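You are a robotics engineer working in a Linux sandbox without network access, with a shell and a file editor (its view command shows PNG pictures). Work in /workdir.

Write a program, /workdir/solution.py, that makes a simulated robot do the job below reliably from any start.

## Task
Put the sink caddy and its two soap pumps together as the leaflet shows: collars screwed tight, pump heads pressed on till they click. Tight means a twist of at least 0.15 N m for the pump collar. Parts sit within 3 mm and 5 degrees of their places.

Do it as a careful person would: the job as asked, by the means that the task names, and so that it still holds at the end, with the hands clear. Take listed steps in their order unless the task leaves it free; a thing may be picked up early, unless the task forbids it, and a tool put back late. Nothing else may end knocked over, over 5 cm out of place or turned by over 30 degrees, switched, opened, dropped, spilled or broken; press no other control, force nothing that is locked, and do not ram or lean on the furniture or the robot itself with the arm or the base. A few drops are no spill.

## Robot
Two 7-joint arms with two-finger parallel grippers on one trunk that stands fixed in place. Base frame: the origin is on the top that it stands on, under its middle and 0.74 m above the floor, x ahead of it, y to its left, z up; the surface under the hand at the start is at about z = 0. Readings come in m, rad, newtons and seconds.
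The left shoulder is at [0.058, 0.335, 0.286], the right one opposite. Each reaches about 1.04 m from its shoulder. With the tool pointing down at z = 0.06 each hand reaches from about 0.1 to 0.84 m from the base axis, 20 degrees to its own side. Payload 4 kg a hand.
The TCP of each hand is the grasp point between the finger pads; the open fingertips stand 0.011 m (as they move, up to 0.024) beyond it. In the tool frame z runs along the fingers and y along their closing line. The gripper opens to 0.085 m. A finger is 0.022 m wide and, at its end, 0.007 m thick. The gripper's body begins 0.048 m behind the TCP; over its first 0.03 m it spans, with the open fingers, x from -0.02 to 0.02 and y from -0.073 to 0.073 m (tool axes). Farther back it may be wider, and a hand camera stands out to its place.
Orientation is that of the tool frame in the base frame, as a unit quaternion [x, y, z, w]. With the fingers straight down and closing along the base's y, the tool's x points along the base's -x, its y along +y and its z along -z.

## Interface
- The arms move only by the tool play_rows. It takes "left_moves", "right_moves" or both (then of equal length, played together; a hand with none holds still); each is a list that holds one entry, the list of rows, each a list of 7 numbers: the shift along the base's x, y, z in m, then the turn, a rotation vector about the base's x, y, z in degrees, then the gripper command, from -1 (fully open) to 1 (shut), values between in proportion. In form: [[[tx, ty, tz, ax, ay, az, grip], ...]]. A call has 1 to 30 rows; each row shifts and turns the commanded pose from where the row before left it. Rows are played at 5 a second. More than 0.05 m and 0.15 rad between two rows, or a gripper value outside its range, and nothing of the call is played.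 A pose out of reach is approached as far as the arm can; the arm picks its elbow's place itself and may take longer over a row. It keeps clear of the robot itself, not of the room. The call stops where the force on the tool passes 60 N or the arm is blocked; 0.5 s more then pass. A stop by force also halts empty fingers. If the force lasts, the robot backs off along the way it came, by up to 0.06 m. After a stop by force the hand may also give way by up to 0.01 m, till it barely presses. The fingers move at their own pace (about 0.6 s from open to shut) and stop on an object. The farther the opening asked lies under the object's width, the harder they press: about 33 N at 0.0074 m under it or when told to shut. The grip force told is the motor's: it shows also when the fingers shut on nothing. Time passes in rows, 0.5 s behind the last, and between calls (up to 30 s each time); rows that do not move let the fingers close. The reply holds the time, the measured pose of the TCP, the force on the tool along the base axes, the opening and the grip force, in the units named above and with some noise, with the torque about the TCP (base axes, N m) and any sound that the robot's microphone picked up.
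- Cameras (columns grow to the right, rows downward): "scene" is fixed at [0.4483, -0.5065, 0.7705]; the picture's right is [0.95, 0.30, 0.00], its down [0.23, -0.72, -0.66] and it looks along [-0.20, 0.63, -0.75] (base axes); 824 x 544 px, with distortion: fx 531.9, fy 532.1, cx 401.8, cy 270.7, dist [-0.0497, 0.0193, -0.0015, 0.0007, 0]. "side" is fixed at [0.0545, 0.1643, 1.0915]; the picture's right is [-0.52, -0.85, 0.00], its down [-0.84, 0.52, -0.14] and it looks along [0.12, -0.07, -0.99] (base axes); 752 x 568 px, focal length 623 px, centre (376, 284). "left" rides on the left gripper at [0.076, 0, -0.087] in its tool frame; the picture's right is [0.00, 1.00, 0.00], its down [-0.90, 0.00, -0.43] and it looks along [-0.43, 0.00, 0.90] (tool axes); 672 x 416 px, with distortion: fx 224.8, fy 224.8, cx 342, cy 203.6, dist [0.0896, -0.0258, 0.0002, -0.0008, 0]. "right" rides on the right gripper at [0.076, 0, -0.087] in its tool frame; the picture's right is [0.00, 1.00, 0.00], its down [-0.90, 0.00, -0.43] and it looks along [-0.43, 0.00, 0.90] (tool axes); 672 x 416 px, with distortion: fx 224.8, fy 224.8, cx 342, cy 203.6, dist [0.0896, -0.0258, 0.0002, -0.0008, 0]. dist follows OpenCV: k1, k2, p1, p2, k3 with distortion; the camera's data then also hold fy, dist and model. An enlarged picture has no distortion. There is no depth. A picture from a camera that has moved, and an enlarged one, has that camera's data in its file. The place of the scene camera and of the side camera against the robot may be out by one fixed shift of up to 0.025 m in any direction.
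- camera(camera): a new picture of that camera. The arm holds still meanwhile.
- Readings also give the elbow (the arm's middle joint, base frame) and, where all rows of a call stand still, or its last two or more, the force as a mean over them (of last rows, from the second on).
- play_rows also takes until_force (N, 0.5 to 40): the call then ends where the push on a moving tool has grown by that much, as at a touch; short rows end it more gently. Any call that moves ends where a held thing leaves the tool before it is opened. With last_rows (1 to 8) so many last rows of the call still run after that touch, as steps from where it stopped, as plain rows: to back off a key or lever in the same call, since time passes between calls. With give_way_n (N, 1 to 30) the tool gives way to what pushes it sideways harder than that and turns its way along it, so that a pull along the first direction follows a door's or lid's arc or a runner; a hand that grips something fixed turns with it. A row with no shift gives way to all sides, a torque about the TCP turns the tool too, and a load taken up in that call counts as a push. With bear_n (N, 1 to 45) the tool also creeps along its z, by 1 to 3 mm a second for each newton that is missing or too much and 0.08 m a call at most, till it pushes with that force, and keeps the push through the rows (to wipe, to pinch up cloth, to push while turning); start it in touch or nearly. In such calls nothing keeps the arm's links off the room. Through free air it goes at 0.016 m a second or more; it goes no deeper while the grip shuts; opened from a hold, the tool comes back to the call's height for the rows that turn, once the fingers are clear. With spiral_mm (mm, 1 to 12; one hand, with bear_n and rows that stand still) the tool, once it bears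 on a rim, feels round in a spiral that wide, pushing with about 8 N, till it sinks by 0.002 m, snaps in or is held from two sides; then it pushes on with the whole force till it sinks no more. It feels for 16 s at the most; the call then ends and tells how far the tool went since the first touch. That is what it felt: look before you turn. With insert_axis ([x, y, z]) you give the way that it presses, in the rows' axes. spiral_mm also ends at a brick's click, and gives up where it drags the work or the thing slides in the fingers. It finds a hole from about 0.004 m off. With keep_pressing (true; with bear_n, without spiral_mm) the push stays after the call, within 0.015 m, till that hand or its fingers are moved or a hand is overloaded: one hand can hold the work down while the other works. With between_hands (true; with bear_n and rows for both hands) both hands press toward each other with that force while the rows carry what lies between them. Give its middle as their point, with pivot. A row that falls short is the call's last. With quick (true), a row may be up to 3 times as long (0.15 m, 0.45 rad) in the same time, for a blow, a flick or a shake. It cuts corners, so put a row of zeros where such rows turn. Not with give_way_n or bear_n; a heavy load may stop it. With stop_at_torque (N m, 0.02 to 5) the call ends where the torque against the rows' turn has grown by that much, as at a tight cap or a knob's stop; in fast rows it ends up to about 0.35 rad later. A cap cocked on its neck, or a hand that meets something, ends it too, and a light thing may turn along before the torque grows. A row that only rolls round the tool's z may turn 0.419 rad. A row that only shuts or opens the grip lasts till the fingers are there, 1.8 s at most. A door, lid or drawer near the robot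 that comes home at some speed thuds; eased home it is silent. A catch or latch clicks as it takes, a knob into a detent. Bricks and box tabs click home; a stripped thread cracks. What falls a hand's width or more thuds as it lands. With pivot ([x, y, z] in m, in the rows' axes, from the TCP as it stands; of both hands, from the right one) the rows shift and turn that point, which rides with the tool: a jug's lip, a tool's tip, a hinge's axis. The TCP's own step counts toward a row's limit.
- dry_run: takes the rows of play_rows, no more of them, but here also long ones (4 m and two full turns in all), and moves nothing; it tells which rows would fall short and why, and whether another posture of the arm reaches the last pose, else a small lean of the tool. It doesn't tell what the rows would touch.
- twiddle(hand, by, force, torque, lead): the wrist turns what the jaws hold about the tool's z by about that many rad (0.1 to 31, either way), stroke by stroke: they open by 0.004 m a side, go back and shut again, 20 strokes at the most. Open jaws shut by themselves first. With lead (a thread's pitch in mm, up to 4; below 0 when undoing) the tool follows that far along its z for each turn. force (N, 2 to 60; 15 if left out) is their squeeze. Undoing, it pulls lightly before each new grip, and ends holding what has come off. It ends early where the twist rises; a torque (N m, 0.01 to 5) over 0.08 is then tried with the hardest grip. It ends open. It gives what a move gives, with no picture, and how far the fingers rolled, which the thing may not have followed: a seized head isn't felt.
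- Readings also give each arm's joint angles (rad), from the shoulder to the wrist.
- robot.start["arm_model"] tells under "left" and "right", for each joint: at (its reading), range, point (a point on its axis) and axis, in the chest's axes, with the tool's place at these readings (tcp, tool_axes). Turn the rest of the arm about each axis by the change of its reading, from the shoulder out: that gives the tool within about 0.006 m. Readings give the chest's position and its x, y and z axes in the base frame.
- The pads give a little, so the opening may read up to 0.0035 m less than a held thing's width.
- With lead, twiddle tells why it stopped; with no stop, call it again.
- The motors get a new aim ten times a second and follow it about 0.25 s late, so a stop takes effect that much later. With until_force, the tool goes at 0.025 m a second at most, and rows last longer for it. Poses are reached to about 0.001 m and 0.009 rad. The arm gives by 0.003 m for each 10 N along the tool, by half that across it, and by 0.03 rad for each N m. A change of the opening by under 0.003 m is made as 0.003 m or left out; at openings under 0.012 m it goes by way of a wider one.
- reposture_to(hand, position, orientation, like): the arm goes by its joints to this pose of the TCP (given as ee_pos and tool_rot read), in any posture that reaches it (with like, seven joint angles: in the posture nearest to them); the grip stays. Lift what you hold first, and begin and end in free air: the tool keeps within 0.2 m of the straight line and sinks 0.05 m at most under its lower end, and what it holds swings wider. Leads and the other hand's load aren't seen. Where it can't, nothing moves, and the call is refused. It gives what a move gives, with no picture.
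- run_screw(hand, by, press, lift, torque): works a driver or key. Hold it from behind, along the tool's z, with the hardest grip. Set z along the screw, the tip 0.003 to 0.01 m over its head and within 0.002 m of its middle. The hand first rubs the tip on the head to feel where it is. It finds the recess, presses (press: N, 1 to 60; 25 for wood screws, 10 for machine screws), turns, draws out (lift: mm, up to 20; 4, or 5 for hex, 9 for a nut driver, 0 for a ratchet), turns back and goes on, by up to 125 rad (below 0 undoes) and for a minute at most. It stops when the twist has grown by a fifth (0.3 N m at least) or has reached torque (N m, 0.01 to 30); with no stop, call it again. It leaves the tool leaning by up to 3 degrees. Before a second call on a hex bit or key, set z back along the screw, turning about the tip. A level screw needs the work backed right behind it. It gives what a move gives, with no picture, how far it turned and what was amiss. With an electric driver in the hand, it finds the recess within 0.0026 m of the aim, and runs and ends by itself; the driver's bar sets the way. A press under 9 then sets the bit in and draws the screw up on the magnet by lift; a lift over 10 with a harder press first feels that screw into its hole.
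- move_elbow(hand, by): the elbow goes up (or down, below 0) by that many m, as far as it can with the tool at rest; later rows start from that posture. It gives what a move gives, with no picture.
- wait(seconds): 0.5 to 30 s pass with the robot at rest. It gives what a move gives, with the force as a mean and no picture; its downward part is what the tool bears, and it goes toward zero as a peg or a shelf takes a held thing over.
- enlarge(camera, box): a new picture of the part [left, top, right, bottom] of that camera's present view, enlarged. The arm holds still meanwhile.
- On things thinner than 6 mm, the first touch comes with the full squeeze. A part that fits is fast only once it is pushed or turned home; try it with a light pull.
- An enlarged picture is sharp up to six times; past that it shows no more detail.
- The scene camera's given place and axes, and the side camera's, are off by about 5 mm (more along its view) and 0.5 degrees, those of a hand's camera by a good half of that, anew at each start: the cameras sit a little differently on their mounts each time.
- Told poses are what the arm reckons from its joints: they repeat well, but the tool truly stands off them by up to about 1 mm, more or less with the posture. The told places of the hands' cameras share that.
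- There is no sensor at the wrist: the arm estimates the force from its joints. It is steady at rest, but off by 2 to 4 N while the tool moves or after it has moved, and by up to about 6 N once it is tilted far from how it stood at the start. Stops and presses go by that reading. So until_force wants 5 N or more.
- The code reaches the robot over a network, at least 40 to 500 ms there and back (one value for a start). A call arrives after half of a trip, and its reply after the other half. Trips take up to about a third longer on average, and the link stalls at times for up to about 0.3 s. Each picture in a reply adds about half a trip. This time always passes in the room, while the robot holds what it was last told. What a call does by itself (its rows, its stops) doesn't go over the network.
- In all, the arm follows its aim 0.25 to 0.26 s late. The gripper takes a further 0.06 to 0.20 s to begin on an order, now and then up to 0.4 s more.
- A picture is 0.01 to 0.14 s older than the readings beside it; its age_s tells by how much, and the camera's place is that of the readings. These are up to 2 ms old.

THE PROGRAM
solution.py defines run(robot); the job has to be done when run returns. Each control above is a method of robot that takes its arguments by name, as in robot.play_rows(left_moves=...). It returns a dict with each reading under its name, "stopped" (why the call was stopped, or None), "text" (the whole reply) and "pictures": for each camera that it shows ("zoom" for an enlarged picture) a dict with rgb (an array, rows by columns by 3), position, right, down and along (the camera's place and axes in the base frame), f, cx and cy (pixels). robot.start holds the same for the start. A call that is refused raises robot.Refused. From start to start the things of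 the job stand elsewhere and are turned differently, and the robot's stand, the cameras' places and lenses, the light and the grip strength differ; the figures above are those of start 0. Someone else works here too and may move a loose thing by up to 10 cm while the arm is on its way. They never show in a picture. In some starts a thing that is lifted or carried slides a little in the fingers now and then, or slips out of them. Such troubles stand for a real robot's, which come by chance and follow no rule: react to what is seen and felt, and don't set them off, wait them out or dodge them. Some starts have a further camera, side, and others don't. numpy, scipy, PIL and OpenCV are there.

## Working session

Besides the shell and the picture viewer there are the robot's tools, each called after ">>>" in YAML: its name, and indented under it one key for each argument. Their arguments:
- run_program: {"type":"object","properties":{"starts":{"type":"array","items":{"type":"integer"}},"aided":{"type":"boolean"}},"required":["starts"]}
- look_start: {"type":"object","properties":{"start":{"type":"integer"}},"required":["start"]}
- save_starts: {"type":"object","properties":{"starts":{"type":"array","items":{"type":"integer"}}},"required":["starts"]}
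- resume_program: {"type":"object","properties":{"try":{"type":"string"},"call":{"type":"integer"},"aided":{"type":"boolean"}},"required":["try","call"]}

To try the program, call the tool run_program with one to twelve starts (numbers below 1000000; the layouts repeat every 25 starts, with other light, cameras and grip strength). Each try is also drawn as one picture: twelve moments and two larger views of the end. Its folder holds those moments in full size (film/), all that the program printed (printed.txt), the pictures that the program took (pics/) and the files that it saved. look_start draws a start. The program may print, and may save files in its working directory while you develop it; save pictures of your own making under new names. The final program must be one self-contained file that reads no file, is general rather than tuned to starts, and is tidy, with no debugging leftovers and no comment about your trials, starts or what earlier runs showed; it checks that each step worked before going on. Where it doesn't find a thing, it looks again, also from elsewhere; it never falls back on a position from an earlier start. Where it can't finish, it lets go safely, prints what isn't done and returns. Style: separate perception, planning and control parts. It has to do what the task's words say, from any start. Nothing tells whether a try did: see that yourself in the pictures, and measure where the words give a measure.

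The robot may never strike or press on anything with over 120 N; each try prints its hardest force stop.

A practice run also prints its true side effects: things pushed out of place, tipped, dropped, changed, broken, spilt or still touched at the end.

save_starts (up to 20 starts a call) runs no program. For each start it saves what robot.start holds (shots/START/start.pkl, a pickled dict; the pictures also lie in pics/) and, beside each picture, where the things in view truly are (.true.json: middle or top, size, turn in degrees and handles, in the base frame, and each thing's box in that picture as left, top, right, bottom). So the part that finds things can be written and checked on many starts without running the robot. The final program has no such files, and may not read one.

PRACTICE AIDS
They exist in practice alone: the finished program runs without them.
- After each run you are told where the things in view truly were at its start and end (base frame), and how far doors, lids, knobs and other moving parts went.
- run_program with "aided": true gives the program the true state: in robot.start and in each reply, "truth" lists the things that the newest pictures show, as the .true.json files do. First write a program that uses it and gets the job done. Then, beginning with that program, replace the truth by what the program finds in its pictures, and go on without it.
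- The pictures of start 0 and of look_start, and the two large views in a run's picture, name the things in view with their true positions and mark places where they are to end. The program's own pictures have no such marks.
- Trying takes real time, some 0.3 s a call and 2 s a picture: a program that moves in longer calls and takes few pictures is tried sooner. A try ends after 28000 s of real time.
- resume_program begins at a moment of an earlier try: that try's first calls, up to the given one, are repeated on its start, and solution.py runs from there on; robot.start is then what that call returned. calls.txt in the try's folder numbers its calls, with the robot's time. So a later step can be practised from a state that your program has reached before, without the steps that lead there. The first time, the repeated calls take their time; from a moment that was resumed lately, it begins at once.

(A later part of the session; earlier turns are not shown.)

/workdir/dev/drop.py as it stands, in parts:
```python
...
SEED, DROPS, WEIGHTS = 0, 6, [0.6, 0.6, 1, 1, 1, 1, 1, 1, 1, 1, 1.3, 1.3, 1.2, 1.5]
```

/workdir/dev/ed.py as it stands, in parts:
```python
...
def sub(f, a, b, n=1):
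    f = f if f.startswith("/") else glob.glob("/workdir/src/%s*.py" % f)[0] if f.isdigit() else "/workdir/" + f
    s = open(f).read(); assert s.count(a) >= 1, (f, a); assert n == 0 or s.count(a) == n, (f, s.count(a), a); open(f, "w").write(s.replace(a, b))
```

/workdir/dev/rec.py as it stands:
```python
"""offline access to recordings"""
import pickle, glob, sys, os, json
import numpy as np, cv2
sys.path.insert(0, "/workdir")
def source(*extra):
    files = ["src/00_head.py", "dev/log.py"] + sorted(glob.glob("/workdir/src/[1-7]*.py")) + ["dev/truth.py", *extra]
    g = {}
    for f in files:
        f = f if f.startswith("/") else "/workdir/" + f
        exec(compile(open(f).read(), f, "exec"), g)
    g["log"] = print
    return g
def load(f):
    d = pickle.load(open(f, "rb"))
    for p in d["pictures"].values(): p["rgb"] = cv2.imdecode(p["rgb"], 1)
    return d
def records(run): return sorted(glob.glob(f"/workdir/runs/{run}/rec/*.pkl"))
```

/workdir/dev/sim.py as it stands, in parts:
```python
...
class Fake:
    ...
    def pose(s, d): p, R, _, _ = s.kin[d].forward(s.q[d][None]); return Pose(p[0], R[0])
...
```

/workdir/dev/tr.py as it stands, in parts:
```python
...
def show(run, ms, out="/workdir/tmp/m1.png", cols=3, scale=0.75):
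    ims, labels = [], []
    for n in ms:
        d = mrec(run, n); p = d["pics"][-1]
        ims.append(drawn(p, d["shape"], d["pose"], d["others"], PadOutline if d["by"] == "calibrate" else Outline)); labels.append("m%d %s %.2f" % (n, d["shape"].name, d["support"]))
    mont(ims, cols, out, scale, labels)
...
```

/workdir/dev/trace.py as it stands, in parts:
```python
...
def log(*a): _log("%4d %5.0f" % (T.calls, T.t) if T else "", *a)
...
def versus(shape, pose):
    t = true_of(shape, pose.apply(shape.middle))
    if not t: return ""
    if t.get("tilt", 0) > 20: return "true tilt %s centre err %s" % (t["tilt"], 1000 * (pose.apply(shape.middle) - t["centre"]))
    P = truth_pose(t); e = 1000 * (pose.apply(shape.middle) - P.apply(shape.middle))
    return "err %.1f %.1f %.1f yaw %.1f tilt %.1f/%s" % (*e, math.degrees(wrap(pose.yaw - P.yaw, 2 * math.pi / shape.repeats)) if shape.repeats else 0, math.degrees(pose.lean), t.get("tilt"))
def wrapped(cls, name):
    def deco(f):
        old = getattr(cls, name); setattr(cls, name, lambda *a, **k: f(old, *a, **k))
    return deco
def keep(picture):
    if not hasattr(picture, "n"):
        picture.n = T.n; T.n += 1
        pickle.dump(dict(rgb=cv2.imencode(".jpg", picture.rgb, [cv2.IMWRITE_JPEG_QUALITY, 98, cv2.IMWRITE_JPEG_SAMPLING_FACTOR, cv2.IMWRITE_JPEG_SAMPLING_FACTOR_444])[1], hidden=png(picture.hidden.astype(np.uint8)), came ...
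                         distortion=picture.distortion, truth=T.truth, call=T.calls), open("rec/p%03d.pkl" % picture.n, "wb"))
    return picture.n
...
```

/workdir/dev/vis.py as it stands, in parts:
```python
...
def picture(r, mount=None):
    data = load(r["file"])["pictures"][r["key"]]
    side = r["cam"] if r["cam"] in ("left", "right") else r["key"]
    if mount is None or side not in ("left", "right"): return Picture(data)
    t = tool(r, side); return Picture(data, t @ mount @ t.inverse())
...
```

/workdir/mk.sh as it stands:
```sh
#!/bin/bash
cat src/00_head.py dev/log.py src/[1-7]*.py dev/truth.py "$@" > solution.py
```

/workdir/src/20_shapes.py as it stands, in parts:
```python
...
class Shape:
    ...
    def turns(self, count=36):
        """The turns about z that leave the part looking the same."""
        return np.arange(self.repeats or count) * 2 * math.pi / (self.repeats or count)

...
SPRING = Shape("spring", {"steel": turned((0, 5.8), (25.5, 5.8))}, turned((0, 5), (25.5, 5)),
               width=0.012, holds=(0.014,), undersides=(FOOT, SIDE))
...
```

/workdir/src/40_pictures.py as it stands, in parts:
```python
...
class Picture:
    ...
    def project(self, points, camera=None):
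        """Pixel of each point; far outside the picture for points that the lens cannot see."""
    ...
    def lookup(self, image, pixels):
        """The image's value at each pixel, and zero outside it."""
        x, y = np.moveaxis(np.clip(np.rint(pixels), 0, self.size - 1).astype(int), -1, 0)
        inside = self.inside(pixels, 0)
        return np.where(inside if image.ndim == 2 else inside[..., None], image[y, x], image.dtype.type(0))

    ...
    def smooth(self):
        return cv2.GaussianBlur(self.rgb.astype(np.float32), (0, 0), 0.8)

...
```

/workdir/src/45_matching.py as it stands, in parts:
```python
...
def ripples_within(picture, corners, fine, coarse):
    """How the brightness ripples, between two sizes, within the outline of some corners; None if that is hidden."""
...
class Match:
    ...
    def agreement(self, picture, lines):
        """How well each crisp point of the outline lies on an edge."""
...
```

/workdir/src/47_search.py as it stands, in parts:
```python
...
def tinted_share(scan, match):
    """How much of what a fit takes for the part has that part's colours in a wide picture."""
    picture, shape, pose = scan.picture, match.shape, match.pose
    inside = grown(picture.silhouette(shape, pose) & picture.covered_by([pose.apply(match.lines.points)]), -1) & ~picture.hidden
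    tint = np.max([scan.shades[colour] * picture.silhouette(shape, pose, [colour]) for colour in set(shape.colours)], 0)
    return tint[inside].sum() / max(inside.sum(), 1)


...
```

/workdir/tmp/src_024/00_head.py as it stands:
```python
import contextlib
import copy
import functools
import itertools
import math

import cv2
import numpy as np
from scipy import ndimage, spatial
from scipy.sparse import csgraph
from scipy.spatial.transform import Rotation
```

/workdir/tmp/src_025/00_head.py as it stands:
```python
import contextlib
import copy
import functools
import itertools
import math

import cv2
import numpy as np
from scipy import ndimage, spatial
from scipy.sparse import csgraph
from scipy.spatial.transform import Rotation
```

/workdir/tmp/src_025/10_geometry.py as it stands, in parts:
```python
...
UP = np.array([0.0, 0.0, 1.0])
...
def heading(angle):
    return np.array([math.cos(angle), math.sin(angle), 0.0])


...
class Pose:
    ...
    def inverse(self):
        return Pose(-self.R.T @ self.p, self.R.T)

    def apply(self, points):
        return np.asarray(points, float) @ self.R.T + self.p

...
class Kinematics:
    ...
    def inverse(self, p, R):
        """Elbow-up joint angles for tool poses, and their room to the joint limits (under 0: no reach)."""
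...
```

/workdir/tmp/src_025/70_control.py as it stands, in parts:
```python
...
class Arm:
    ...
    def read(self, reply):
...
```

```bash
cd /workdir/dev; cat ed.py; cat > /tmp/e1.py <<'EOF'
import sys; sys.path.insert(0, "/workdir/dev")
from ed import sub
sub("45", '''    """Whether what has the outline of a spring is one."""
    ripples = ripples_within(picture, pose.apply(SPRING.hulls[0]), 0.0003, 0.0015)
    return ripples is not None and np.median(ripples) > 0.036
''', '''    """Whether what has the outline of a spring is one: it ripples all over, and from the side in even stripes."""
    if abs(pose.R[2, 2]) > 0.9:
        ripples = ripples_within(picture, pose.apply(SPRING.hulls[0]), 0.0003, 0.0015)
        return ripples is not None and np.median(ripples) > 0.036
    eye, heights = pose.inverse().apply(picture.camera.p), np.arange(0.003, 0.0226, 0.00025)
    lines = [0.0055 * heading(math.atan2(eye[1], eye[0]) + side) + np.outer(heights, UP) for side in (-0.4, 0, 0.4)]
    light = np.log(picture.lookup(picture.smooth.mean(-1), picture.project(pose.apply(np.array(lines)))) + 10)
    window = np.hanning(len(heights)) / np.hanning(len(heights)).sum()
    waves = np.exp(2j * math.pi * heights[:, None] / np.linspace(0.0022, 0.0027, 6))
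    return np.abs((light - light.mean(1, keepdims=True)) * window @ waves).mean(0).max() > 0.1
''')
sub("45", '''        shown = {picture: self.agreement(picture, lines) for picture, lines in self.views}
''', '''        at_best = 0.7 if shape is SPRING and abs(self.pose.R[2, 2]) < 0.9 else 1.0
        shown = {picture: self.agreement(picture, lines) / at_best for picture, lines in self.views}
''')
sub("45", '''    """A shape fitted to the edges in some pictures; `support` is the share of its crisp lines that show."""
''', '''    """A shape fitted to the edges in some pictures. `support` is the share of its crisp lines that show,
    with an allowance for a lying spring, whose outline is broken up by its turns."""
''')
EOF
python3 /tmp/e1.py; cat t_ver.py; cat trace.py; cat drop.py
```

```text
import glob
def sub(f, a, b, n=1):
    f = f if f.startswith("/") else glob.glob("/workdir/src/%s*.py" % f)[0] if f.isdigit() else "/workdir/" + f
    s = open(f).read(); assert s.count(a) >= 1, (f, a); assert n == 0 or s.count(a) == n, (f, s.count(a), a); open(f, "w").write(s.replace(a, b))
"""replay bear_out's decisions on recorded pictures with the present code"""
from t_f4 import *
class E:
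    def close(s, *a, **k): return s.p
    def scan(s): pass
tot = {}
for dd in sorted(glob.glob("/workdir/runs/025_*"))[int(sys.argv[1])::2]:
    run = dd.split("/")[-1]; seen = set()
    for scan, n, name, sup, call in scans_and_recs(dd):
        d = mrec(run, n); shape, p = d["shape"], d["pics"][-1]
        if p.n in seen: continue
        seen.add(p.n)
        if sup < 0.4 or name in ("stand",): continue
        ins = Inspector(E(), World([], None, d["others"])); ins.eyes.p = p; ins.worth_a_look = lambda s: True; ins.neighbours = lambda *a: d["others"]
        seat = d["belief"].spread[2] > 0.002; fallen = call > 110
        lee = dict(slack=0.002, lean=1.5, height=0.003) if seat else dict(slack=max(0.005, shape.extent / 14))
        pose = ins.bear_out(None, scan_of(run, *scan), Sighting(shape, d["belief"].pose), 0.12 if seat else 0.6, () if seat else shape.rests if fallen else shape.rests[:1], **lee)
        mid = (pose or d["pose"]).apply(shape.middle); t = nearest_truth(p, shape, mid); err = np.linalg.norm(t["centre"] - mid) if t else 9
        near = err < (0.016 if shape is HEAD else 0.006); right = near and pose is not None and abs(t.get("tilt", 0) - math.degrees(pose.lean)) < 20
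        kind = "ok" if right else "FALSE" if pose else "missed" if near else "rejected"; tot[kind] = tot.get(kind, 0) + 1
        if kind in ("FALSE", "missed"): print(kind, run[-2:], "m%d" % n, name, "was %.2f" % sup, "err %.0f" % (1000 * err), "tilt", t and t.get("tilt"), pose and "%.0f" % math.degrees(pose.lean), "seat" * int(seat), flush=True)
print(tot)

import json, os, pickle, re, traceback
def png(a): return cv2.imencode(".png", a, [cv2.IMWRITE_PNG_COMPRESSION, 1])[1]
def pp(P): return (P.p, P.R)
class Tracer:
    def __init__(s, robot):
        s._r = robot; s.start = robot.start; s.Refused = robot.Refused; s.truth = robot.start.get("truth", []); s.t = robot.start["t"]; s.calls = 0; s.n = 0; s.last = robot.start
        os.makedirs("rec", exist_ok=True)
    def __getattr__(s, name):
        f = getattr(s._r, name)
        def g(**k):
            t0 = s.t; before = s.last
            try: r = f(**k)
            except s.Refused as e: log("   REFUSED", name, str(e)[:200]); raise
            s.calls += 1; s.t = r.get("t", s.t)
            if "truth" in r and r.get("pictures"): s.truth = r["truth"]
            if "left_ee_pos" in r:
                s.last = r
                for d in ("left", "right"):
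                    w0, w1 = before[d + "_gripper_width"], r[d + "_gripper_width"]
                    if w1 < 0.004 < w0: log("   SHUT", d, name, w0, w1, np.array(before[d + "_ee_pos"]), np.array(r[d + "_ee_pos"]), r[d + "_ft_force"], r["text"].split("\n")[0][:150])
            heard = [l for l in r["text"].split("\n") if "heard" in l]
            if heard: log("   HEARD", heard)
            if name == "reposture_to":
                key = k["hand"] + "_joint angles"; dq = np.abs(np.subtract(r[key], before[key])).max(); extra = s.t - t0 - 1.25 - 2.8 * dq
                if np.abs(np.subtract(r[key], k["like"])).max() > 0.3: log("   reposture dq %.2f extra %.1f off-like %.2f" % (dq, extra, np.abs(np.subtract(r[key], k["like"])).max()))
            if name == "twiddle": log("   twiddle by %.2f rolled %s stopped %s" % (k["by"], r.get("fingers rolled"), r["stopped"]), np.array(r[k["hand"] + "_ee_pos"]))
            elif r.get("stopped"):
                side = "left" if "left_moves" in k else "right"
                log("   stopped:", r["stopped"][:90], {a: b for a, b in k.items() if "moves" not in a}, np.array(r.get(side + "_ee_pos")), "F", r.get(side + "_ft_force"))
            return r
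        return g
T = None
_log = log
def log(*a): _log("%4d %5.0f" % (T.calls, T.t) if T else "", *a)
def print(*a): log("PRINT", *a); _print(*a)
def true_of(shape, p):
    ts = [t for t in T.truth if NAMES.get(t["name"]) is shape]
    return min(ts, key=lambda t: np.linalg.norm(t["centre"] - p)) if ts else None
def versus(shape, pose):
    t = true_of(shape, pose.apply(shape.middle))
    if not t: return ""
    if t.get("tilt", 0) > 20: return "true tilt %s centre err %s" % (t["tilt"], 1000 * (pose.apply(shape.middle) - t["centre"]))
    P = truth_pose(t); e = 1000 * (pose.apply(shape.middle) - P.apply(shape.middle))
    return "err %.1f %.1f %.1f yaw %.1f tilt %.1f/%s" % (*e, math.degrees(wrap(pose.yaw - P.yaw, 2 * math.pi / shape.repeats)) if shape.repeats else 0, math.degrees(pose.lean), t.get("tilt"))
def wrapped(cls, name):
    def deco(f):
        old = getattr(cls, name); setattr(cls, name, lambda *a, **k: f(old, *a, **k))
    return deco
def keep(picture):
    if not hasattr(picture, "n"):
        picture.n = T.n; T.n += 1
        pickle.dump(dict(rgb=cv2.imencode(".jpg", picture.rgb, [cv2.IMWRITE_JPEG_QUALITY, 98, cv2.IMWRITE_JPEG_SAMPLING_FACTOR, cv2.IMWRITE_JPEG_SAMPLING_FACTOR_444])[1], hidden=png(picture.hidden.astype(np.uint8)), camera=pp(picture.camera), focal=picture.focal, centre=picture.centre,
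                         distortion=picture.distortion, truth=T.truth, call=T.calls), open("rec/p%03d.pkl" % picture.n, "wb"))
    return picture.n
_best_match, MN = best_match, [0]
def best_match(shape, belief, pictures, others=(), *a, **k):
    m = _best_match(shape, belief, pictures, others, *a, **k); MN[0] += 1
    name = lambda sh: "full stand" if isinstance(sh, Group) else sh.name
    pickle.dump(dict(shape=name(shape), belief=(pp(belief.pose), pp(belief.frame), belief.spread), pictures=[keep(p) for p in pictures], others=[(name(o.shape), pp(o.pose)) for o in others], args=a,
                     pose=pp(m.pose), support=m.support, by=traceback.extract_stack()[-2].name), open("rec/m%03d.pkl" % MN[0], "wb"))
    log("   m%03d %s %s sup %s change %s %s" % (MN[0], traceback.extract_stack()[-2].name, shape.name, ["%.2f" % m.supports.get(p, 0) for p in pictures], " ".join("%.1f" % x for x in np.r_[m.change[:3] * 1000, np.degrees(m.change[3:])]), versus(shape, m.pose) if "outline" not in k else ""))
    return m
@wrapped(Eyes, "scan")
def _(old, self, arm):
    s = old(self, arm); log("scan p%03d" % keep(s.picture), arm.side, arm.pose.p); return s
@wrapped(Handling, "enter")
def _(old, self, dock):
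    log("dock", "put" if dock.arm.held else "get", dock.shape.name, dock.arm.side, dock.pose.p, "tilt %.0f cost %.1f" % (math.degrees(math.acos(min(1, -dock.tool.R[2, 2]))) * np.sign(dock.tool.R[2, 0]), dock.cost)); return old(self, dock)
@wrapped(Arm, "follow")
def _(old, self, corners, goal):
    old(self, corners, goal); off = np.abs(self.joints - corners[-1]).max()
    if off > 0.4 or len(corners) > 2: log("   route", self.side, len(corners), "off %.2f" % off)
@wrapped(Handling, "grip")
def _(old, self, part):
    try: old(self, part)
    finally: log("   grip", part.shape.name, "%.4f" % self.dock.arm.opening)
@wrapped(Handling, "lower")
def _(old, self, *a, **k):
    h = old(self, *a, **k); log("   lower", a, k, "left %.1f" % (1000 * h)); return h
@wrapped(Job, "perform")
def _(old, self, step):
    log("STEP", step.name); return old(self, step)
@wrapped(Handling, "confirm")
def _(old, self, step):
    part = step.part
    try: old(self, step)
    finally: log("   confirm", step.name, 1000 * (part.middle - step.home.apply(part.shape.middle)), "yaw %.1f" % math.degrees(wrap(part.pose.yaw - step.home.yaw)))
@wrapped(Room, "carve")
def _(old, r, parts):
    old(r, parts); pickle.dump(dict(room={a: b for a, b in r.__dict__.items() if a not in ("views",)}, parts=[(p.shape.name, pp(p.pose)) for p in parts]), open("rec/room%d.pkl" % T.calls, "wb")); im = np.dstack([r.table * 60, r.bare * 90, np.clip(r.heights * 700 + 60 * (r.heights > 0), 0, 255)]).astype(np.uint8)
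    for p in parts:
        for c in np.rint((p.corners - r.ORIGIN) / r.CELL).astype(int): im[c[0], c[1]] = 255
    cv2.imwrite("room.png", cv2.resize(im[::-1, ::-1], None, fx=2, fy=2, interpolation=cv2.INTER_NEAREST)); log("carved", len(r.views), r.wall)
@wrapped(Site, "cost")
def _(old, self, pose):
    c = old(self, pose); log("   site", pose.p, "%.0f" % math.degrees(pose.yaw), "%.1f" % c); return c
@wrapped(Job, "carry_out")
def _(old, self):
    try: old(self)
    except Trouble: raise
    except Exception: log(traceback.format_exc()); _print("CRASH, see log"); raise
@wrapped(Arm, "play")
def _(old, self, rows, **k):
    r = old(self, rows, **k)
    if r == Arm.FELL_SHORT: log("   short", self.side, self.pose.p, self.joints, k)
    return r
_run = run
def run(robot):
    global T
    T = Tracer(robot)
    try: _run(T)
    except Exception: log(traceback.format_exc()); _print('CRASH, see log')
    log("END")
    if "truth" in robot.start:
        for cam in ("scene", "left", "right"): T.camera(camera=cam); pickle.dump(T.truth, open("rec/end_%s.pkl" % cam, "wb"))

# ---- dev: let parts fall at random moments, to practise the recoveries
DROP = dict(rng=None, plan=set(), count=None, step=None, n=0)
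@wrapped(Handling, "grip")
def _(old, self, part):
    old(self, part); step = DROP["step"]; rng = DROP["rng"]; DROP["count"] = None
    if step in DROP["plan"] and part.shape is step.shape and not step.part:
        DROP["count"] = int(rng.integers(2, 7) if rng.random() < 0.45 else rng.integers(6, 24))
@wrapped(Arm, "play")
def _(old, self, rows, **k):
    moving = np.abs(np.array(rows)[:, :6]).max() > 1e-6
    if DROP["count"] is None or not self.held or k or not moving: return old(self, rows, **k)
    if DROP["count"] > len(rows): DROP["count"] -= len(rows); return old(self, rows, **k)
    n = DROP["count"] - 1; DROP["count"] = None; DROP["plan"].discard(DROP["step"]); shape = self.held.shape
    wide = self.command_for(self.opening + 0.012); spin = DROP["rng"].normal(size=3) * 2
    old(self, rows[:n] + [[*r[:3], *np.clip(np.add(r[3:6], spin), -4.5, 4.5), wide] for r in rows[n:n + 2]] + [[0] * 6 + [wide]] * 3)
    log("DROP", shape.name, self.carried.p); T.wait(seconds=2)
    seen = {}
    for cam in ("scene", self.side):
        T.camera(camera=cam); seen.update({t["name"]: t for t in T.truth if NAMES.get(t["name"]) is shape})
    for t in seen.values(): log("   TRUTH", t["name"], np.array(t["centre"]), t.get("tilt"))
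    return old(self, [[0] * 6 + [1]])
@wrapped(Job, "perform")
def _(old, self, step):
    DROP["step"] = step; return old(self, step)
def carry_out(self):
    self.PATIENCE = 5; rng = DROP["rng"] = np.random.default_rng(int(self.robot.start["pictures"]["scene"]["rgb"].sum()) + SEED)
    DROP["plan"] = {self.steps[i] for i in rng.choice(14, DROPS, replace=False, p=np.array(WEIGHTS) / sum(WEIGHTS))}
    self.explore()
    while not all(s.done for s in self.steps):
        try: self.persist(self.next_step)
        except Trouble as e:
            step = next(s for s in self.steps if not s.done); log("FAILED", step.name); _print("FAILED", step.name); DROP["count"] = None
            for action in (self.hands.withdraw, self.put_aside, self.hands.withdraw):
                with contextlib.suppress(Trouble): action()
            if self.holder: raise
            root = (step.below + [step])[1]
            for s in self.steps:
                if not s.done and root in s.below + [s]: s.done, s.part = True, None
            for p in self.lost:
                if p.shape in (CADDY, STAND): raise
                self.world.parts.remove(p)
        except Exception: log(traceback.format_exc()); _print("CRASH, see log"); raise
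Job.carry_out = carry_out
SEED, DROPS, WEIGHTS = 0, 6, [0.6, 0.6, 1, 1, 1, 1, 1, 1, 1, 1, 1.3, 1.3, 1.2, 1.5]
```

```bash
cd /workdir; cat src/73_handling.py src/75_job.py
```

```text
# ======================================================================================
# Control: taking, fitting and leaving parts
# ======================================================================================

class Blocked(Trouble):
    """The held part would not go into its seat."""


class Handling:
    """The robot's skills, each guided by sight and checked by touch."""

    PECKS = (0.0, 0.0, 0.0015, -0.0015, 0.003, -0.003)
    TIGHT = 0.25
    THREAD_LEAD = 3

    def __init__(self, world, planner, eyes, inspector):
        self.world, self.planner, self.eyes, self.inspector = world, planner, eyes, inspector
        self.parked, self.dock = set(), None

    # ---- getting about ----

    def travel(self, arm, goal):
        self.parked.discard(arm)
        route = self.planner.route(arm, goal)
        try:
            if route is None:
                raise OutOfReach(f"the {arm.side} arm has no free way there")
            arm.follow(route, goal)
        except OutOfReach:
            self.planner.refuse(arm, goal)
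            raise

    def park(self, arm):
        for pose in () if arm in self.parked else self.planner.parking(arm):
            with contextlib.suppress(OutOfReach):
                self.travel(arm, pose)
                self.parked.add(arm)
                return

    def enter(self, dock):
        """Brings the hand over a dock, with the other arm out of its way."""
        self.park(self.planner.other(dock.arm))
        self.planner.working = dock.arm
        self.travel(dock.arm, dock.hover)
        self.dock = dock

    def rise_to(self, height):
        """Draws the hand out along its dock's way, slowly while it is close to the seat."""
        dock, arm = self.dock, self.dock.arm
        straight = dock.above(min(height, dock.depth)).p[2] - arm.pose.p[2]
        if straight > 0.001:
            arm.move(arm.pose.raised(straight), step=0.012)
        if height > dock.depth:
            arm.move(dock.above(height))

    def withdraw(self):
        """Brings the hand back to free air from the dock that it is at."""
        if self.dock:
            if not self.dock.arm.held and self.dock.arm.squeeze == 1:
                self.dock.arm.set_opening(self.dock.width + RELEASE_PLAY)
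            self.rise_to(self.dock.rise)
            self.dock = None

    # ---- aiming ----

    def clear_view(self, part):
        """The height over the dock from which the camera sees the part's top past the fingertips."""
        tips = self.dock.tool.apply(pad_centre(self.dock.width))[2] - 0.008
        return min(part.corners[:, 2].max() - tips + 0.012 + 0.85 * self.dock.width, self.dock.rise)

    def sight(self, part, earlier=(), **leeway):
        """Measures a part from a close picture and any earlier ones, and gives them all."""
        arm = self.dock.arm
        pictures = [*earlier, self.eyes.close(arm, part.exposed)]
        if self.inspector.measure(part, pictures, 0.0015 if any(earlier) else 0.003, **leeway) is False:
            self.planner.refuse(arm, self.dock.hover)
            self.inspector.give_up(part)
            raise Trouble(f"the {part.shape.name} is not where it was")
        return pictures

    def reach_for(self, part, dock, opening):
        """Lowers the open hand around a part."""
        arm = dock.arm
        arm.set_opening(opening)
        self.enter(dock)
        pictures = self.sight(part)
        dock.follow(part)
        arm.move(dock.above(self.clear_view(part)))
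        self.sight(part, pictures, least=0.42)
        dock.follow(part)
        over = max(part.corners[:, 2].max() - dock.tool.apply(pad_centre(dock.width))[2] + 0.016, 0.01)
        arm.settle(dock.above(over))
        if arm.feel(dock.above(min(over, dock.depth)), dock.tool, force=8, step=0.005):
            self.planner.refuse(arm, dock.tool)
            raise Trouble(f"the fingers met something beside the {part.shape.name}")

    def grip(self, part):
        dock, arm = self.dock, self.dock.arm
        arm.set_opening(0)
        if abs(arm.opening - dock.width) > 0.004:
            self.planner.refuse(arm, dock.tool)
            raise Trouble(f"the fingers did not close on the {part.shape.name}")
        arm.held, arm.in_hand = part, dock.in_hand.shifted((dock.tool.p - arm.pose.p) @ arm.pose.R * [1, 0, 1])
        arm.span, arm.sounds = dock.width, ""
        part.known, part.carrier = False, None

    def release(self, pose, carrier=None):
        part = self.dock.arm.let_go()
        self.world.settle(part, pose, carrier)
        self.dock.arm.set_opening(self.dock.width + RELEASE_PLAY)
        return part

    # ---- taking and leaving ----

    def take(self, part, dock):
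        self.reach_for(part, dock, dock.width + FINGER_PLAY)
        self.grip(part)
        self.withdraw()

    def push(self, part, dock, way):
        """Pushes a part along the table with shut fingers. It may roll, so it has to be looked for afterwards."""
        self.reach_for(part, dock, PUSHING_OPENING)
        dock.arm.feel(dock.tool.shifted(way), force=8, step=0.005)
        part.pose, dock.tool = part.pose.shifted(dock.arm.pose.p - dock.tool.p), dock.arm.pose
        self.world.lose(part)
        self.withdraw()

    def bring(self, arm, berth):
        """Carries the held part over a berth; tells whether the arm can leave it there."""
        docks = self.planner.puts(arm, arm.in_hand, arm.span, berth)
        if docks:
            self.enter(docks[0])
        return bool(docks)

    def check_hold(self, pose):
        """Aims the held part at a pose, as it sits in the fingers now. A spring's coils would mislead the fit."""
        arm = self.dock.arm
        if arm.held.shape is not SPRING:
            self.inspector.measure_held(arm)
        if arm.in_hand.R[:, 2] @ self.dock.in_hand.R[:, 2] < math.cos(0.14):
            raise Trouble(f"the {arm.held.shape.name} has swung in the fingers")
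        self.dock.reseat(pose, arm.in_hand)

    def set_down(self, arm, berths):
        """Leaves the held part on the table, at the first of the berths that the arm can reach."""
        berth = next((berth for berth in berths if self.bring(arm, berth)), None)
        if not berth:
            raise Trouble(f"there is no room to put the {arm.held.shape.name} down")
        self.check_hold(berth.pose)
        arm.move(self.dock.above(0.02), step=0.02)
        arm.feel(self.dock.above(-0.003 if berth.shape is SPRING else -0.008))
        self.release(berth.pose)
        self.withdraw()

    def aim_at(self, step):
        """Measures the step's guide from beside the held part and from right over it."""
        dock, arm, guide = self.dock, self.dock.arm, step.guide.part
        aside = dock.hover.shifted(-0.035 * heading(math.atan2(*(dock.tool.R @ [0.076, 0, -0.1])[1::-1])))
        self.rise_to(dock.rise)
        if guide.shape is not CADDY and np.isfinite(self.planner.strain(arm, [aside], arm.opening, arm.load)[0]):
            arm.move(aside)
        pictures = {part: self.sight(part) for part in dict.fromkeys([step.carrier, guide])}
        dock.reseat(step.seat, arm.in_hand)
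        arm.move(dock.above(step.depth + 0.045))
        for part, earlier in pictures.items():
            self.sight(part, earlier)
        self.check_hold(step.seat)

    def fit(self, arm, step):
        """Puts the held part into its seat, trying a little to either side where it catches."""
        if not self.bring(arm, step.berth):
            raise Blocked(f"the {step.name} cannot be fitted as it is held")
        way_in = {SPRING: self.drop_in, COLLAR: self.slip_over, HEAD: self.press_on}.get(step.shape, self.slide_in)
        for peck in self.PECKS:
            self.aim_at(step)
            self.dock.reseat(step.seat.shifted(peck * np.cross(UP, arm.pose.R[:, 1])), arm.in_hand)
            if way_in(step):
                pose = upright(arm.carried.p, self.dock.pose.yaw)
                step.part = self.release(step.home if step.shape in (SPRING, HEAD, CUP) else pose, step.carrier)
                return
        self.planner.refuse(arm, self.dock.tool)
        raise Blocked(f"the {step.name} does not go in")

    def lower(self, start, end, **touch):
        """Feels down between two heights over the seat, and gives the height at which the part has stopped."""
        dock, arm = self.dock, self.dock.arm
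        if start:
            arm.settle(dock.above(start))
        arm.feel(arm.pose.raised(dock.above(end).p[2] - arm.pose.p[2]), **touch)
        return arm.carried.p[2] - dock.pose.p[2]

    def slide_in(self, step):
        """For a part that goes in until it stands, or until the hand has no room to follow it."""
        end = 0.0 if step.sinks else -0.01
        left = self.lower(step.depth + 0.006, end, step=0.003)
        if left < -0.009 and step.shape is PLUNGER:
            for spring in self.world.family(step.carrier)[1:]:
                self.world.detach(spring)
            raise Blocked(f"there is no spring under the {step.name}")
        if left > 0.005 and step.guide.shape is CADDY:
            self.dock.arm.wiggle_in()
            left = self.lower(None, end, step=0.003)
        return left < 0.005

    def drop_in(self, step):
        """For the spring, which is let go once it is well inside the barrel; any touch means that it is not."""
        dock, arm = self.dock, self.dock.arm
        arm.settle(dock.above(step.depth + 0.014))
        return not arm.feel(dock.tool, force=5, step=0.002)

    def slip_over(self, step):
        """For the collar: over the plunger's rod first, and then onto the bottle's neck."""
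        dock, arm = self.dock, self.dock.arm
        if self.lower(step.depth + 0.006, 0.018, step=0.003) > 0.021:
            return False
        dock.reseat(Pose([*step.carrier.top[:2], dock.pose.p[2]], dock.pose.R), arm.in_hand)
        return self.lower(0.012, -0.006, step=0.002) < 0.0035

    def press_on(self, step):
        """For the head, which goes onto the rod and is pressed till it clicks."""
        if self.lower(step.depth + 0.006, 0.0, step=0.002) > 0.0105:
            return False
        self.press_home()
        return True

    def press_home(self):
        arm = self.dock.arm
        for force in (12, 18, 26):
            if "snap" not in arm.sounds:
                arm.feel(arm.pose.raised(-0.016), force=force, step=0.001)

    # ---- finishing ----

    def confirm(self, step):
        """Looks, while drawing back, whether a part sits in its seat. A spring is out of sight there."""
        part, seen = step.part, None
        for height in () if part.shape is SPRING else (self.clear_view(part), self.dock.rise):
            self.rise_to(height)
            seen = self.inspector.measure(part, [self.eyes.close(self.dock.arm, part.exposed)], 0.002, height=0.003)
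            if seen:
                break
        self.withdraw()
        if seen is False:
            self.world.detach(part)
        if seen is False or not step.holds(part):
            step.part = None
            raise Trouble(f"the {step.name} is not in its seat")

    def straighten(self, step):
        """Takes hold of a head where it sits, turns its spout to the front and presses it home."""
        head = step.part
        dock, _ = self.planner.best_pick(head, step.berth)
        if not dock:
            raise Trouble(f"no hand can get at the {step.name}")
        self.reach_for(head, dock, HEAD.width + FINGER_PLAY)
        self.grip(head)
        arm = dock.arm
        dock.reseat(Pose(dock.pose.p, turn(UP, step.home.yaw - dock.pose.yaw) @ dock.pose.R), arm.in_hand)
        arm.settle(dock.tool)
        if dock.pose.p[2] > step.home.p[2] + 0.002:
            self.press_home()
        self.release(step.home, step.carrier)

    def screw(self, step):
        """Turns a collar, stroke by stroke, until it is tight."""
        collar = step.part
        dock, stroke = min((self.planner.stroke(arm, collar, SCREWING_OPENING) for arm in self.planner.arms),
                           key=lambda choice: choice[0].cost + 0.3 * (choice[0].arm is not self.planner.working))
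        if not np.isfinite(dock.cost):
            raise Trouble(f"no hand can turn the {step.name}")
        arm = dock.arm
        self.reach_for(collar, dock, SCREWING_OPENING)
        start = Pose([*dock.tool.p[:2], step.carrier.top[2] + fingertip(COLLAR.width)], dock.tool.R)
        turned = 0.0
        while turned < 10 * math.pi:
            rolled, stopped = arm.twist(stroke, self.TIGHT, self.THREAD_LEAD)
            turned += rolled
            if stopped:
                break
            arm.roll(-rolled)
            arm.settle(start)
        self.dock.tool = arm.pose
        if not stopped or "torque" not in stopped:
            raise Trouble(f"the {step.name} does not get tight: {stopped}")
        self.world.move(collar, collar.pose.raised(step.home.p[2] - collar.pose.p[2]))


# ======================================================================================
# The job
# ======================================================================================

STANDING, LYING, LEANING = range(3)


class Stuck(Trouble):
    """All means of finding or taking a part have been tried once."""


class Job:
    """Works through the leaflet, checks each step, and sets right what goes wrong on the way."""

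    PATIENCE = 15

    def __init__(self, robot):
        self.robot = robot
        self.arms = [Arm(robot, side) for side in ("left", "right")]
        self.world = World([arm.kinematics.shoulder for arm in self.arms], Room(), kit())
        self.planner = Planner(self.world, self.arms)
        self.eyes = Eyes(robot, self.arms, self.world)
        self.inspector = Inspector(self.eyes, self.world)
        self.hands = Handling(self.world, self.planner, self.eyes, self.inspector)
        self.survey = Survey(self.world, self.planner, self.eyes)
        self.caddy, = self.world.of_shape(CADDY)
        self.steps, self.site = leaflet(self.caddy), None

    @property
    def holder(self):
        return next((arm for arm in self.arms if arm.held), None)

    @property
    def lost(self):
        """The parts whose place is unknown and does not follow from that of a carrier."""
        held = [arm.held for arm in self.arms]
        return [part for part in self.world.parts if not part.known and not part.carrier and part not in held]

    # ---- looking ----

    def look(self, arm, manner):
        """Looks, from where a hand is, for the lost parts that stand or have fallen in this or a simpler manner."""
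        if not arm.held and (arm.squeeze == -1 or np.isfinite(self.planner.strain(arm, [arm.pose], WIDEST_OPENING)[0])):
            arm.set_opening(WIDEST_OPENING)
            if arm not in self.eyes.calibrated:
                self.eyes.calibrate(arm)
        scan = self.eyes.scan(arm)
        self.survey.note(scan.picture)
        for part in self.lost:
            for seat, carrier in self.seats_near(part):
                if not part.known:
                    self.inspector.look_into(arm, scan, part, seat, carrier)
        self.inspector.look_for(arm, scan, self.lost, fallen=manner >= LYING)
        for part in self.lost if manner >= LEANING else ():
            if part.shape not in (CADDY, STAND):
                self.inspector.look_for_leaning(arm, scan, part)

    def seats_near(self, part):
        """The empty seats, each with its carrier, that are near to where a lost part last was."""
        stand, = self.world.of_shape(STAND)
        seats = [(stand.pose @ seat, stand) for shape, seat in STAND_SEATS if shape is part.shape]
        seats += [(step.seat if step.shape is COLLAR else step.home, step.carrier) for step in self.steps
                  if step.shape is part.shape is not SPRING and all(lower.part for lower in step.below)]
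        taken = [other.pose.p for other in self.world.of_shape(part.shape) if other.known]
        return [(seat, carrier) for seat, carrier in seats
                if carrier.known and math.dist(seat.p[:2], part.pose.p[:2]) < 0.06 and self.world.room.field is not None
                and all(math.dist(seat.p[:2], p[:2]) > 0.01 for p in taken)]

    def look_from_elsewhere(self, interest, wanted, manner, least):
        """Takes the best new view that an arm can get to; tells whether there was one."""
        for arm, pose in itertools.islice(self.survey.best_views(interest, wanted, least), 6):
            with contextlib.suppress(OutOfReach):
                self.hands.travel(arm, pose)
                self.look(arm, manner)
                return True
        return False

    def explore(self):
        """Finds the parts and maps what else stands around them."""
        for arm in self.arms:
            self.look(arm, STANDING)
        for wanted, manner in ((2, STANDING), (4, LYING)):
            self.inspector.begin_anew()
            while self.lost and self.look_from_elsewhere(1.0, wanted, manner, least=10 / wanted):
                pass
        if self.lost:
            raise Trouble("not found: " + ", ".join(part.shape.name for part in self.lost))
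        while self.look_from_elsewhere(ramp(self.survey.distance_from(self.world.parts), 0.28, 0.14), 2, STANDING, least=12):
            pass
        self.world.room.carve(self.world.placed)

    def sweep(self, manner, *rounds):
        """Looks for lost parts in rounds, each with its reach, the looks wanted at each spot and its number of views."""
        self.survey.begin_anew()
        for reach, wanted, views in rounds:
            self.inspector.begin_anew()
            for _ in range(views):
                interest = self.lost and np.exp(-(self.survey.distance_from(self.lost) / reach) ** 2)
                if not self.lost or not self.look_from_elsewhere(interest, wanted, manner, least=0.5):
                    break

    def search(self):
        """Looks for lost parts, first around where they last were and then all over the table."""
        self.inspector.begin_anew()
        self.look(self.planner.working or self.arms[0], LYING)
        self.sweep(LYING, (0.12, 3, 4), (0.35, 2, 5), (2.0, 2, 8))
        self.sweep(LEANING, (0.1, 6, 5), (0.3, 3, 4))
        self.world.room.carve(self.world.placed)
        for spring, step in itertools.product(self.lost, self.steps):
            if spring.shape is step.shape is SPRING and not step.part and math.dist(step.seat.p[:2], spring.pose.p[:2]) < 0.02:
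                self.world.settle(spring, step.home, step.carrier)
        if self.lost:
            self.inspector.phantoms.clear()
            raise Stuck("not found again: " + ", ".join(part.shape.name for part in self.lost))

    # ---- the steps ----

    def place_caddy(self):
        """Chooses the caddy's front, moves it if the arms cannot work well where it stands, and makes room."""
        self.put_aside()
        for arm in self.arms:
            self.planner.parking(arm)
        site = Site(self.planner)
        cost, pose = site.as_it_stands()
        for _ in range(3 * (cost > site.GOOD + 2)):
            pick, berth = site.elsewhere(cost - 1)
            if pick:
                self.hands.take(self.caddy, pick)
                self.hands.set_down(pick.arm, [berth])
                cost, pose = site.as_it_stands()
            if pick or np.isfinite(cost) or not self.clear_around(self.caddy):
                break
        self.world.move(self.caddy, pose)
        for move in site.clearances():
            self.shift(*move)
        self.site = pose

    def shift(self, part, pick, stop):
        """Takes a part and puts it down elsewhere on the table."""
        self.hands.take(part, pick)
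        self.hands.set_down(pick.arm, itertools.chain([stop], self.planner.resting_places(part, stop.pose.p)))

    def clear_around(self, part):
        """Moves a neighbour out of the hands' way to a part; tells whether there was one to move."""
        move = self.planner.clearing(part)
        if move:
            self.shift(*move)
        return bool(move)

    def push_clear(self, part):
        """Pushes a part on the table to where the hands have room; tells whether there was a way to."""
        shove = None if part.carrier else self.planner.shove(part)
        if shove:
            self.hands.push(part, *shove)
            self.search()
        return bool(shove)

    def spares(self, step):
        """The parts that may serve for a step; one that is stuck in the step's seat has to be the one."""
        fitted = [other.part for other in self.steps]
        parts = [part for part in self.world.of_shape(step.shape) if part not in fitted]
        return [part for part in parts if part.carrier is step.carrier] or parts

    def fetch(self, step):
        """Takes a part for the step into a hand that can fit it, by way of the table if need be."""
        parts = self.spares(step)
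        for _ in range(8):
            part, (pick, _) = min(((part, self.planner.best_pick(part, step.berth)) for part in parts), key=lambda x: x[1][1])
            if pick:
                return self.hands.take(part, pick)
            detours = ((part, *self.planner.detour(part, step.berth, self.planner.picks(part))) for part in parts)
            move = next((move for move in detours if move[1]), None)
            if move:
                self.shift(*move)
            elif not any(remedy(part) for remedy in (self.clear_around, self.push_clear) for part in parts):
                break
        self.inspector.give_up(parts[0])
        raise Stuck(f"no hand can get at the {step.name}")

    def put_aside(self):
        arm = self.holder
        if arm:
            self.hands.set_down(arm, self.planner.resting_places(arm.held, arm.pose.p))

    def perform(self, step):
        """Fits a step's part, unless it has dropped into its seat, and finishes it."""
        if self.holder and self.holder.held.shape is not step.shape:
            self.put_aside()
        step.part = step.part or next((part for part in self.spares(step) if part.carrier and step.holds(part)), None)
        if not step.part:
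            if not self.holder:
                self.fetch(step)
            try:
                self.hands.fit(self.holder, step)
            except Blocked:
                self.hands.withdraw()
                self.put_aside()
                raise
            self.hands.confirm(step)
        if step.shape is COLLAR:
            self.hands.screw(step)
            self.hands.confirm(step)
        if step.shape is HEAD and not step.is_home:
            self.hands.straighten(step)
            self.hands.confirm(step)
        if not step.is_home:
            raise Trouble(f"the {step.name} is not right home")
        step.done = True

    def next_step(self):
        """Does the first step that is not done, which may be one whose part has left its seat again."""
        for step in self.steps:
            if step.part and not step.part.carrier:
                step.part, step.done = None, False
        if len(self.world.family(self.caddy)) == 1 and not (self.site and math.dist(self.site.p, self.caddy.pose.p) < 0.01
                                                            and self.site.R[:, 0] @ self.caddy.pose.R[:, 0] > 0.99):
            self.place_caddy()
        self.perform(next(step for step in self.steps if not step.done))

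    def persist(self, action):
        """Repeats an action until it has worked, looking first for whatever has gone astray."""
        patience = self.PATIENCE
        while patience > 0:
            try:
                self.hands.withdraw()
                if self.lost:
                    self.search()
                return action()
            except (Trouble, self.robot.Refused) as trouble:
                print(f"Setback: {trouble}.")
                patience -= 5 if isinstance(trouble, Stuck) else 1
                if isinstance(trouble, Slipped):
                    self.arms[0].rest(2)
        raise Trouble("too many setbacks")

    def carry_out(self):
        self.explore()
        for _ in range(2 * len(self.steps)):
            if not all(step.done for step in self.steps):
                self.persist(self.next_step)

    def stand_clear(self):
        """Puts down whatever is still held and takes both hands away."""
        for action in (self.hands.withdraw, self.put_aside, self.hands.withdraw,
                       *(functools.partial(self.hands.park, arm) for arm in self.arms)):
            with contextlib.suppress(Trouble, self.robot.Refused):
                action()


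def run(robot):
    job = Job(robot)
    try:
        job.carry_out()
    except Exception as trouble:
        print(f"Cannot go on: {trouble}.")
    job.stand_clear()
    undone = [step.name for step in job.steps if not step.done]
    print("Not done: " + ", ".join(undone) if undone else "All steps are done.")
```

```bash
cd /workdir/dev; cat >> trace.py <<'EOF'
_leaning_match = leaning_match
def leaning_match(picture, masked, shape, point, others):
    import time; t0 = time.process_time(); m = _leaning_match(picture, masked, shape, point, others)
    log("   leaning p%03d masked p%03d %s at %s: %s (%.0f s)" % (keep(picture), keep(masked), shape.name, point, m and "sup %.2f %s %s" % (m.support, m.pose.apply(shape.middle), versus(shape, m.pose)), time.process_time() - t0))
    return m
@wrapped(Inspector, "verdict")
def _(old, self, match, scan, picture, others, **k):
    pose = old(self, match, scan, picture, others, **k)
    if match.support > 0.45 and (not pose or pose is not match.pose): log("   verdict", match.shape.name, "sup %.2f tint %.2f" % (match.support, tinted_share(scan, match)), "upended" if pose else "REJECTED")
    return pose
EOF
python3 - <<'EOF'
s = open("/workdir/dev/drop.py").read().replace("SEED, DROPS, WEIGHTS = 0,", "SEED, DROPS, WEIGHTS = 1,")
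open("/workdir/dev/drop.py", "w").write(s)
EOF
cat sim.py | head -120; export OMP_NUM_THREADS=1; (timeout 500 python3 sim.py 0 3 > /tmp/s1.txt 2>&1 &) ; timeout 500 python3 sim.py 7 > /tmp/s2.txt 2>&1; tail -n 15 /tmp/s1.txt /tmp/s2.txt
```

```text
"""offline run of the job's logic with a kinematic robot and perfect sight"""
from rec import *
import time, traceback
G = source(); globals().update({k: v for k, v in G.items() if not k.startswith("__")})
np.set_printoptions(precision=3, suppress=True, linewidth=200)
VERBOSE = os.environ.get("V")
class Fake:
    class Refused(Exception): pass
    def __init__(s, k):
        s.start = pickle.load(open(f"/workdir/shots/{k}/start.pkl", "rb")); s.t = 0; s.n = dict(rows=0, repost=0)
        s.kin = {d: Kinematics(s.start, d) for d in ("left", "right")}
        s.q = {d: np.array(s.start[d + "_joint angles"]) for d in s.kin}; s.w = {d: 0.085 for d in s.kin}; s.turned = 0
    def pose(s, d): p, R, _, _ = s.kin[d].forward(s.q[d][None]); return Pose(p[0], R[0])
    def reply(s, stopped=None, **more):
        r = dict(stopped=stopped, text="", **more)
        for d in s.kin:
            P = s.pose(d); r.update({d + "_ee_pos": P.p, d + "_tool_rot": Rotation.from_matrix(P.R).as_quat(), d + "_joint angles": s.q[d].copy(), d + "_gripper_width": s.w[d]})
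        return r
    def goto(s, d, P):
        q = s.q[d][None].copy()
        for _ in range(3): s.kin[d]._approach(q, P.p[None], P.R[None], list(range(7)))
        s.q[d] = np.clip(q[0], *s.kin[d].limits.T)
    def play_rows(s, until_force=None, **k):
        d = "left" if "left_moves" in k else "right"; rows = k[d + "_moves"][0]; P = s.pose(d); dock = s.job.hands.dock; s.t += 0.7
        arm = s.job.arms[d == "right"]
        for row in rows:
            assert np.linalg.norm(row[:3]) <= 0.05 and np.linalg.norm(np.radians(row[3:6])) <= 0.419
            P = Pose(P.p + row[:3], Rotation.from_rotvec(row[3:6], degrees=True).as_matrix() @ P.R); s.t += 0.2
            if until_force and arm.held and P.p[2] < dock.tool.p[2] - 0.0005:
                s.goto(d, dock.tool); r = s.reply("touch"); r["text"] = "heard: snap"; return r
            s.goto(d, P); w = (1 - row[6]) / 2 * 0.085
            s.w[d] = dock.width if row[6] == 1 and dock else (s.w[d] if row[6] == 1 else w)
        return s.reply()
    def reposture_to(s, hand, position, orientation, like):
        s.t += 1.25 + 2.8 * np.abs(s.q[hand] - like).max(); s.n["repost"] += 1
        s.q[hand] = np.array(like); s.goto(hand, Pose(position, Rotation.from_quat(orientation).as_matrix())); return s.reply()
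    def twiddle(s, hand, by, **k):
        s.t += 4.5 + 2 * by; s.turned += by; done = s.turned > 18.8
        P = s.pose(hand)
        for a in np.linspace(0, by, 12): s.goto(hand, P.spun(a))
        if done: s.turned = 0
        return s.reply("torque" if done else None, **{"fingers rolled": by})
    def wait(s, seconds): return s.reply()
def simulate(k, change=None):
    robot = Fake(k); job = robot.job = Job(robot); data = pickle.load(open(f"/workdir/tmp/room{k}.pkl", "rb"))
    job.world.room.__dict__.update(data["room"])
    for part, (p, R) in zip(job.world.parts, data["poses"]): part.pose, part.known = Pose(p, R), True
    job.explore = lambda: None
    site_cost = Site.cost
    def cost(self, pose):
        c = site_cost(self, pose)
        if VERBOSE: print("site", pose.p, "%.0f" % math.degrees(pose.yaw), c)
        return c
    Site.cost = cost
    job.eyes.close = lambda *a, **k: None
    job.inspector.measure = lambda *a, **k: True
    job.inspector.measure_held = lambda *a, **k: None
    job.inspector.seated = lambda *a, **k: 0.0
    if change: change(job)
    notes = []
    enter = job.hands.enter
    def logged(dock):
        tilt = math.degrees(math.acos(min(1, -dock.tool.R[2, 2]))) * np.sign(dock.tool.R[2, 0])
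        notes.append("%s%s:%s%.0f(%.1f)" % ("+" if dock.arm.held else "", dock.shape.name[:4], dock.arm.side[0], tilt, dock.cost))
        if VERBOSE: print(notes[-1], dock.tool.p, "t %.0f cpu %.0f" % (robot.t, time.process_time()), flush=True)
        enter(dock)
    job.hands.enter = logged
    route = job.planner.route
    def why(arm, goal):
        r = route(arm, goal)
        if r is None and VERBOSE:
            P = job.planner; q = np.array([arm.joints, arm.kinematics.solve(goal)[0]]); g, h = P.gaps(arm, q, arm.opening, arm.load, other_arm=True); g0, _ = P.gaps(arm, q, arm.opening, arm.load)
            print("  NO ROUTE", arm.side, arm.pose.p, "->", goal.p, "gaps", g.min(1), g.argmin(1), "without other", g0.min(1), g0.argmin(1), "other", P.other(arm).pose.p, "q", q[0], q[1])
        return r
    job.planner.route = why
    c0 = time.process_time()
    try: job.carry_out()
    except Trouble as e: print("FAILED", e)
    job.stand_clear(); Site.cost = site_cost
    print(k, "done", sum(s.done for s in job.steps), "t %.0f cpu %.0f" % (robot.t, time.process_time() - c0), robot.n, "parked", len(job.hands.parked)); print("   ", " ".join(notes), flush=True)
    return job
if __name__ == "__main__":
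    for k in map(int, sys.argv[1:]): simulate(k)
==> /tmp/s1.txt <==

==> /tmp/s2.txt <==
7 done 14 t 687 cpu 27 {'rows': 0, 'repost': 15} parked 2
    cadd:r-45(2.6) +cadd:r-45(1.8) ambe:r-15(0.8) +ambe:r-15(0.7) gree:r0(0.1) +gree:r0(0.1) barr:r-15(0.6) +barr:r-15(0.8) barr:r-15(0.7) +barr:r-15(0.8) spri:r0(0.1) +spri:r0(1.0) spri:r-15(1.1) +spri:r-15(0.8) plun:r-30(1.9) +plun:r-30(1.0) plun:r-15(2.3) +plun:r-15(0.5) coll:r0(0.2) +coll:r0(1.3) coll:r0(0.8) coll:r0(0.5) +coll:r0(0.8) coll:r0(0.4) head:r0(0.7) +head:r0(1.4) head:r-30(2.6) +head:r-30(1.7) cup:r0(0.1) +cup:r0(2.1) brus:r0(0.3) +brus:r0(1.1)
```

```bash
cd /workdir; cat /tmp/s1.txt | cut -c1-150; cd dev; export OMP_NUM_THREADS=1; (timeout 550 python3 t_ver.py 0 > /tmp/v0.txt 2>&1 &); timeout 550 python3 t_ver.py 1 > /tmp/v1.txt 2>&1; sleep 20; cat /tmp/v0.txt /tmp/v1.txt
```

```text
missed 50 m170 collar was 0.56 err 1 tilt 180 None 
FALSE 52 m84 spring was 0.75 err 1 tilt 180 0 
FALSE 52 m335 plunger was 0.52 err 358 tilt 93 92 
{'rejected': 20, 'ok': 103, 'missed': 1, 'FALSE': 2}
missed 51 m143 collar was 0.48 err 1 tilt 180 None 
FALSE 61 m46 head was 0.73 err 17 tilt 0 0 
missed 61 m63 spring was 0.60 err 3 tilt 0 None 
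FALSE 61 m129 plunger was 0.64 err 7 tilt 108 94 
{'ok': 97, 'rejected': 22, 'missed': 2, 'FALSE': 2}
```

```bash
cd /workdir; cat /tmp/s1.txt | cut -c1-150; ./mk.sh dev/trace.py dev/drop.py; python3 -c "import ast;ast.parse(open('solution.py').read())"; rm -rf tmp/src_026; cp -r src tmp/src_026; df -h /workdir | tail -1
```

```text
0 done 14 t 724 cpu 37 {'rows': 0, 'repost': 17} parked 2
    ambe:r0(0.6) +ambe:r0(0.1) gree:l0(0.5) +gree:l0(0.2) barr:l0(0.2) +barr:l0(0.9) barr:l0(0.0) +barr:l0(0.5) spri:r0(0.5) +spri:r0(0.5) spri:r-15(0
3 done 14 t 812 cpu 39 {'rows': 0, 'repost': 33} parked 2
    ambe:r0(0.5) +ambe:r0(0.4) gree:r30(1.3) +gree:r30(1.0) barr:l-15(1.1) +barr:l-15(1.0) barr:l-30(1.1) +barr:l-30(1.4) spri:r0(0.4) +spri:r0(0.5) s
/dev/vda        252G  8.1G   74G  10% /
```

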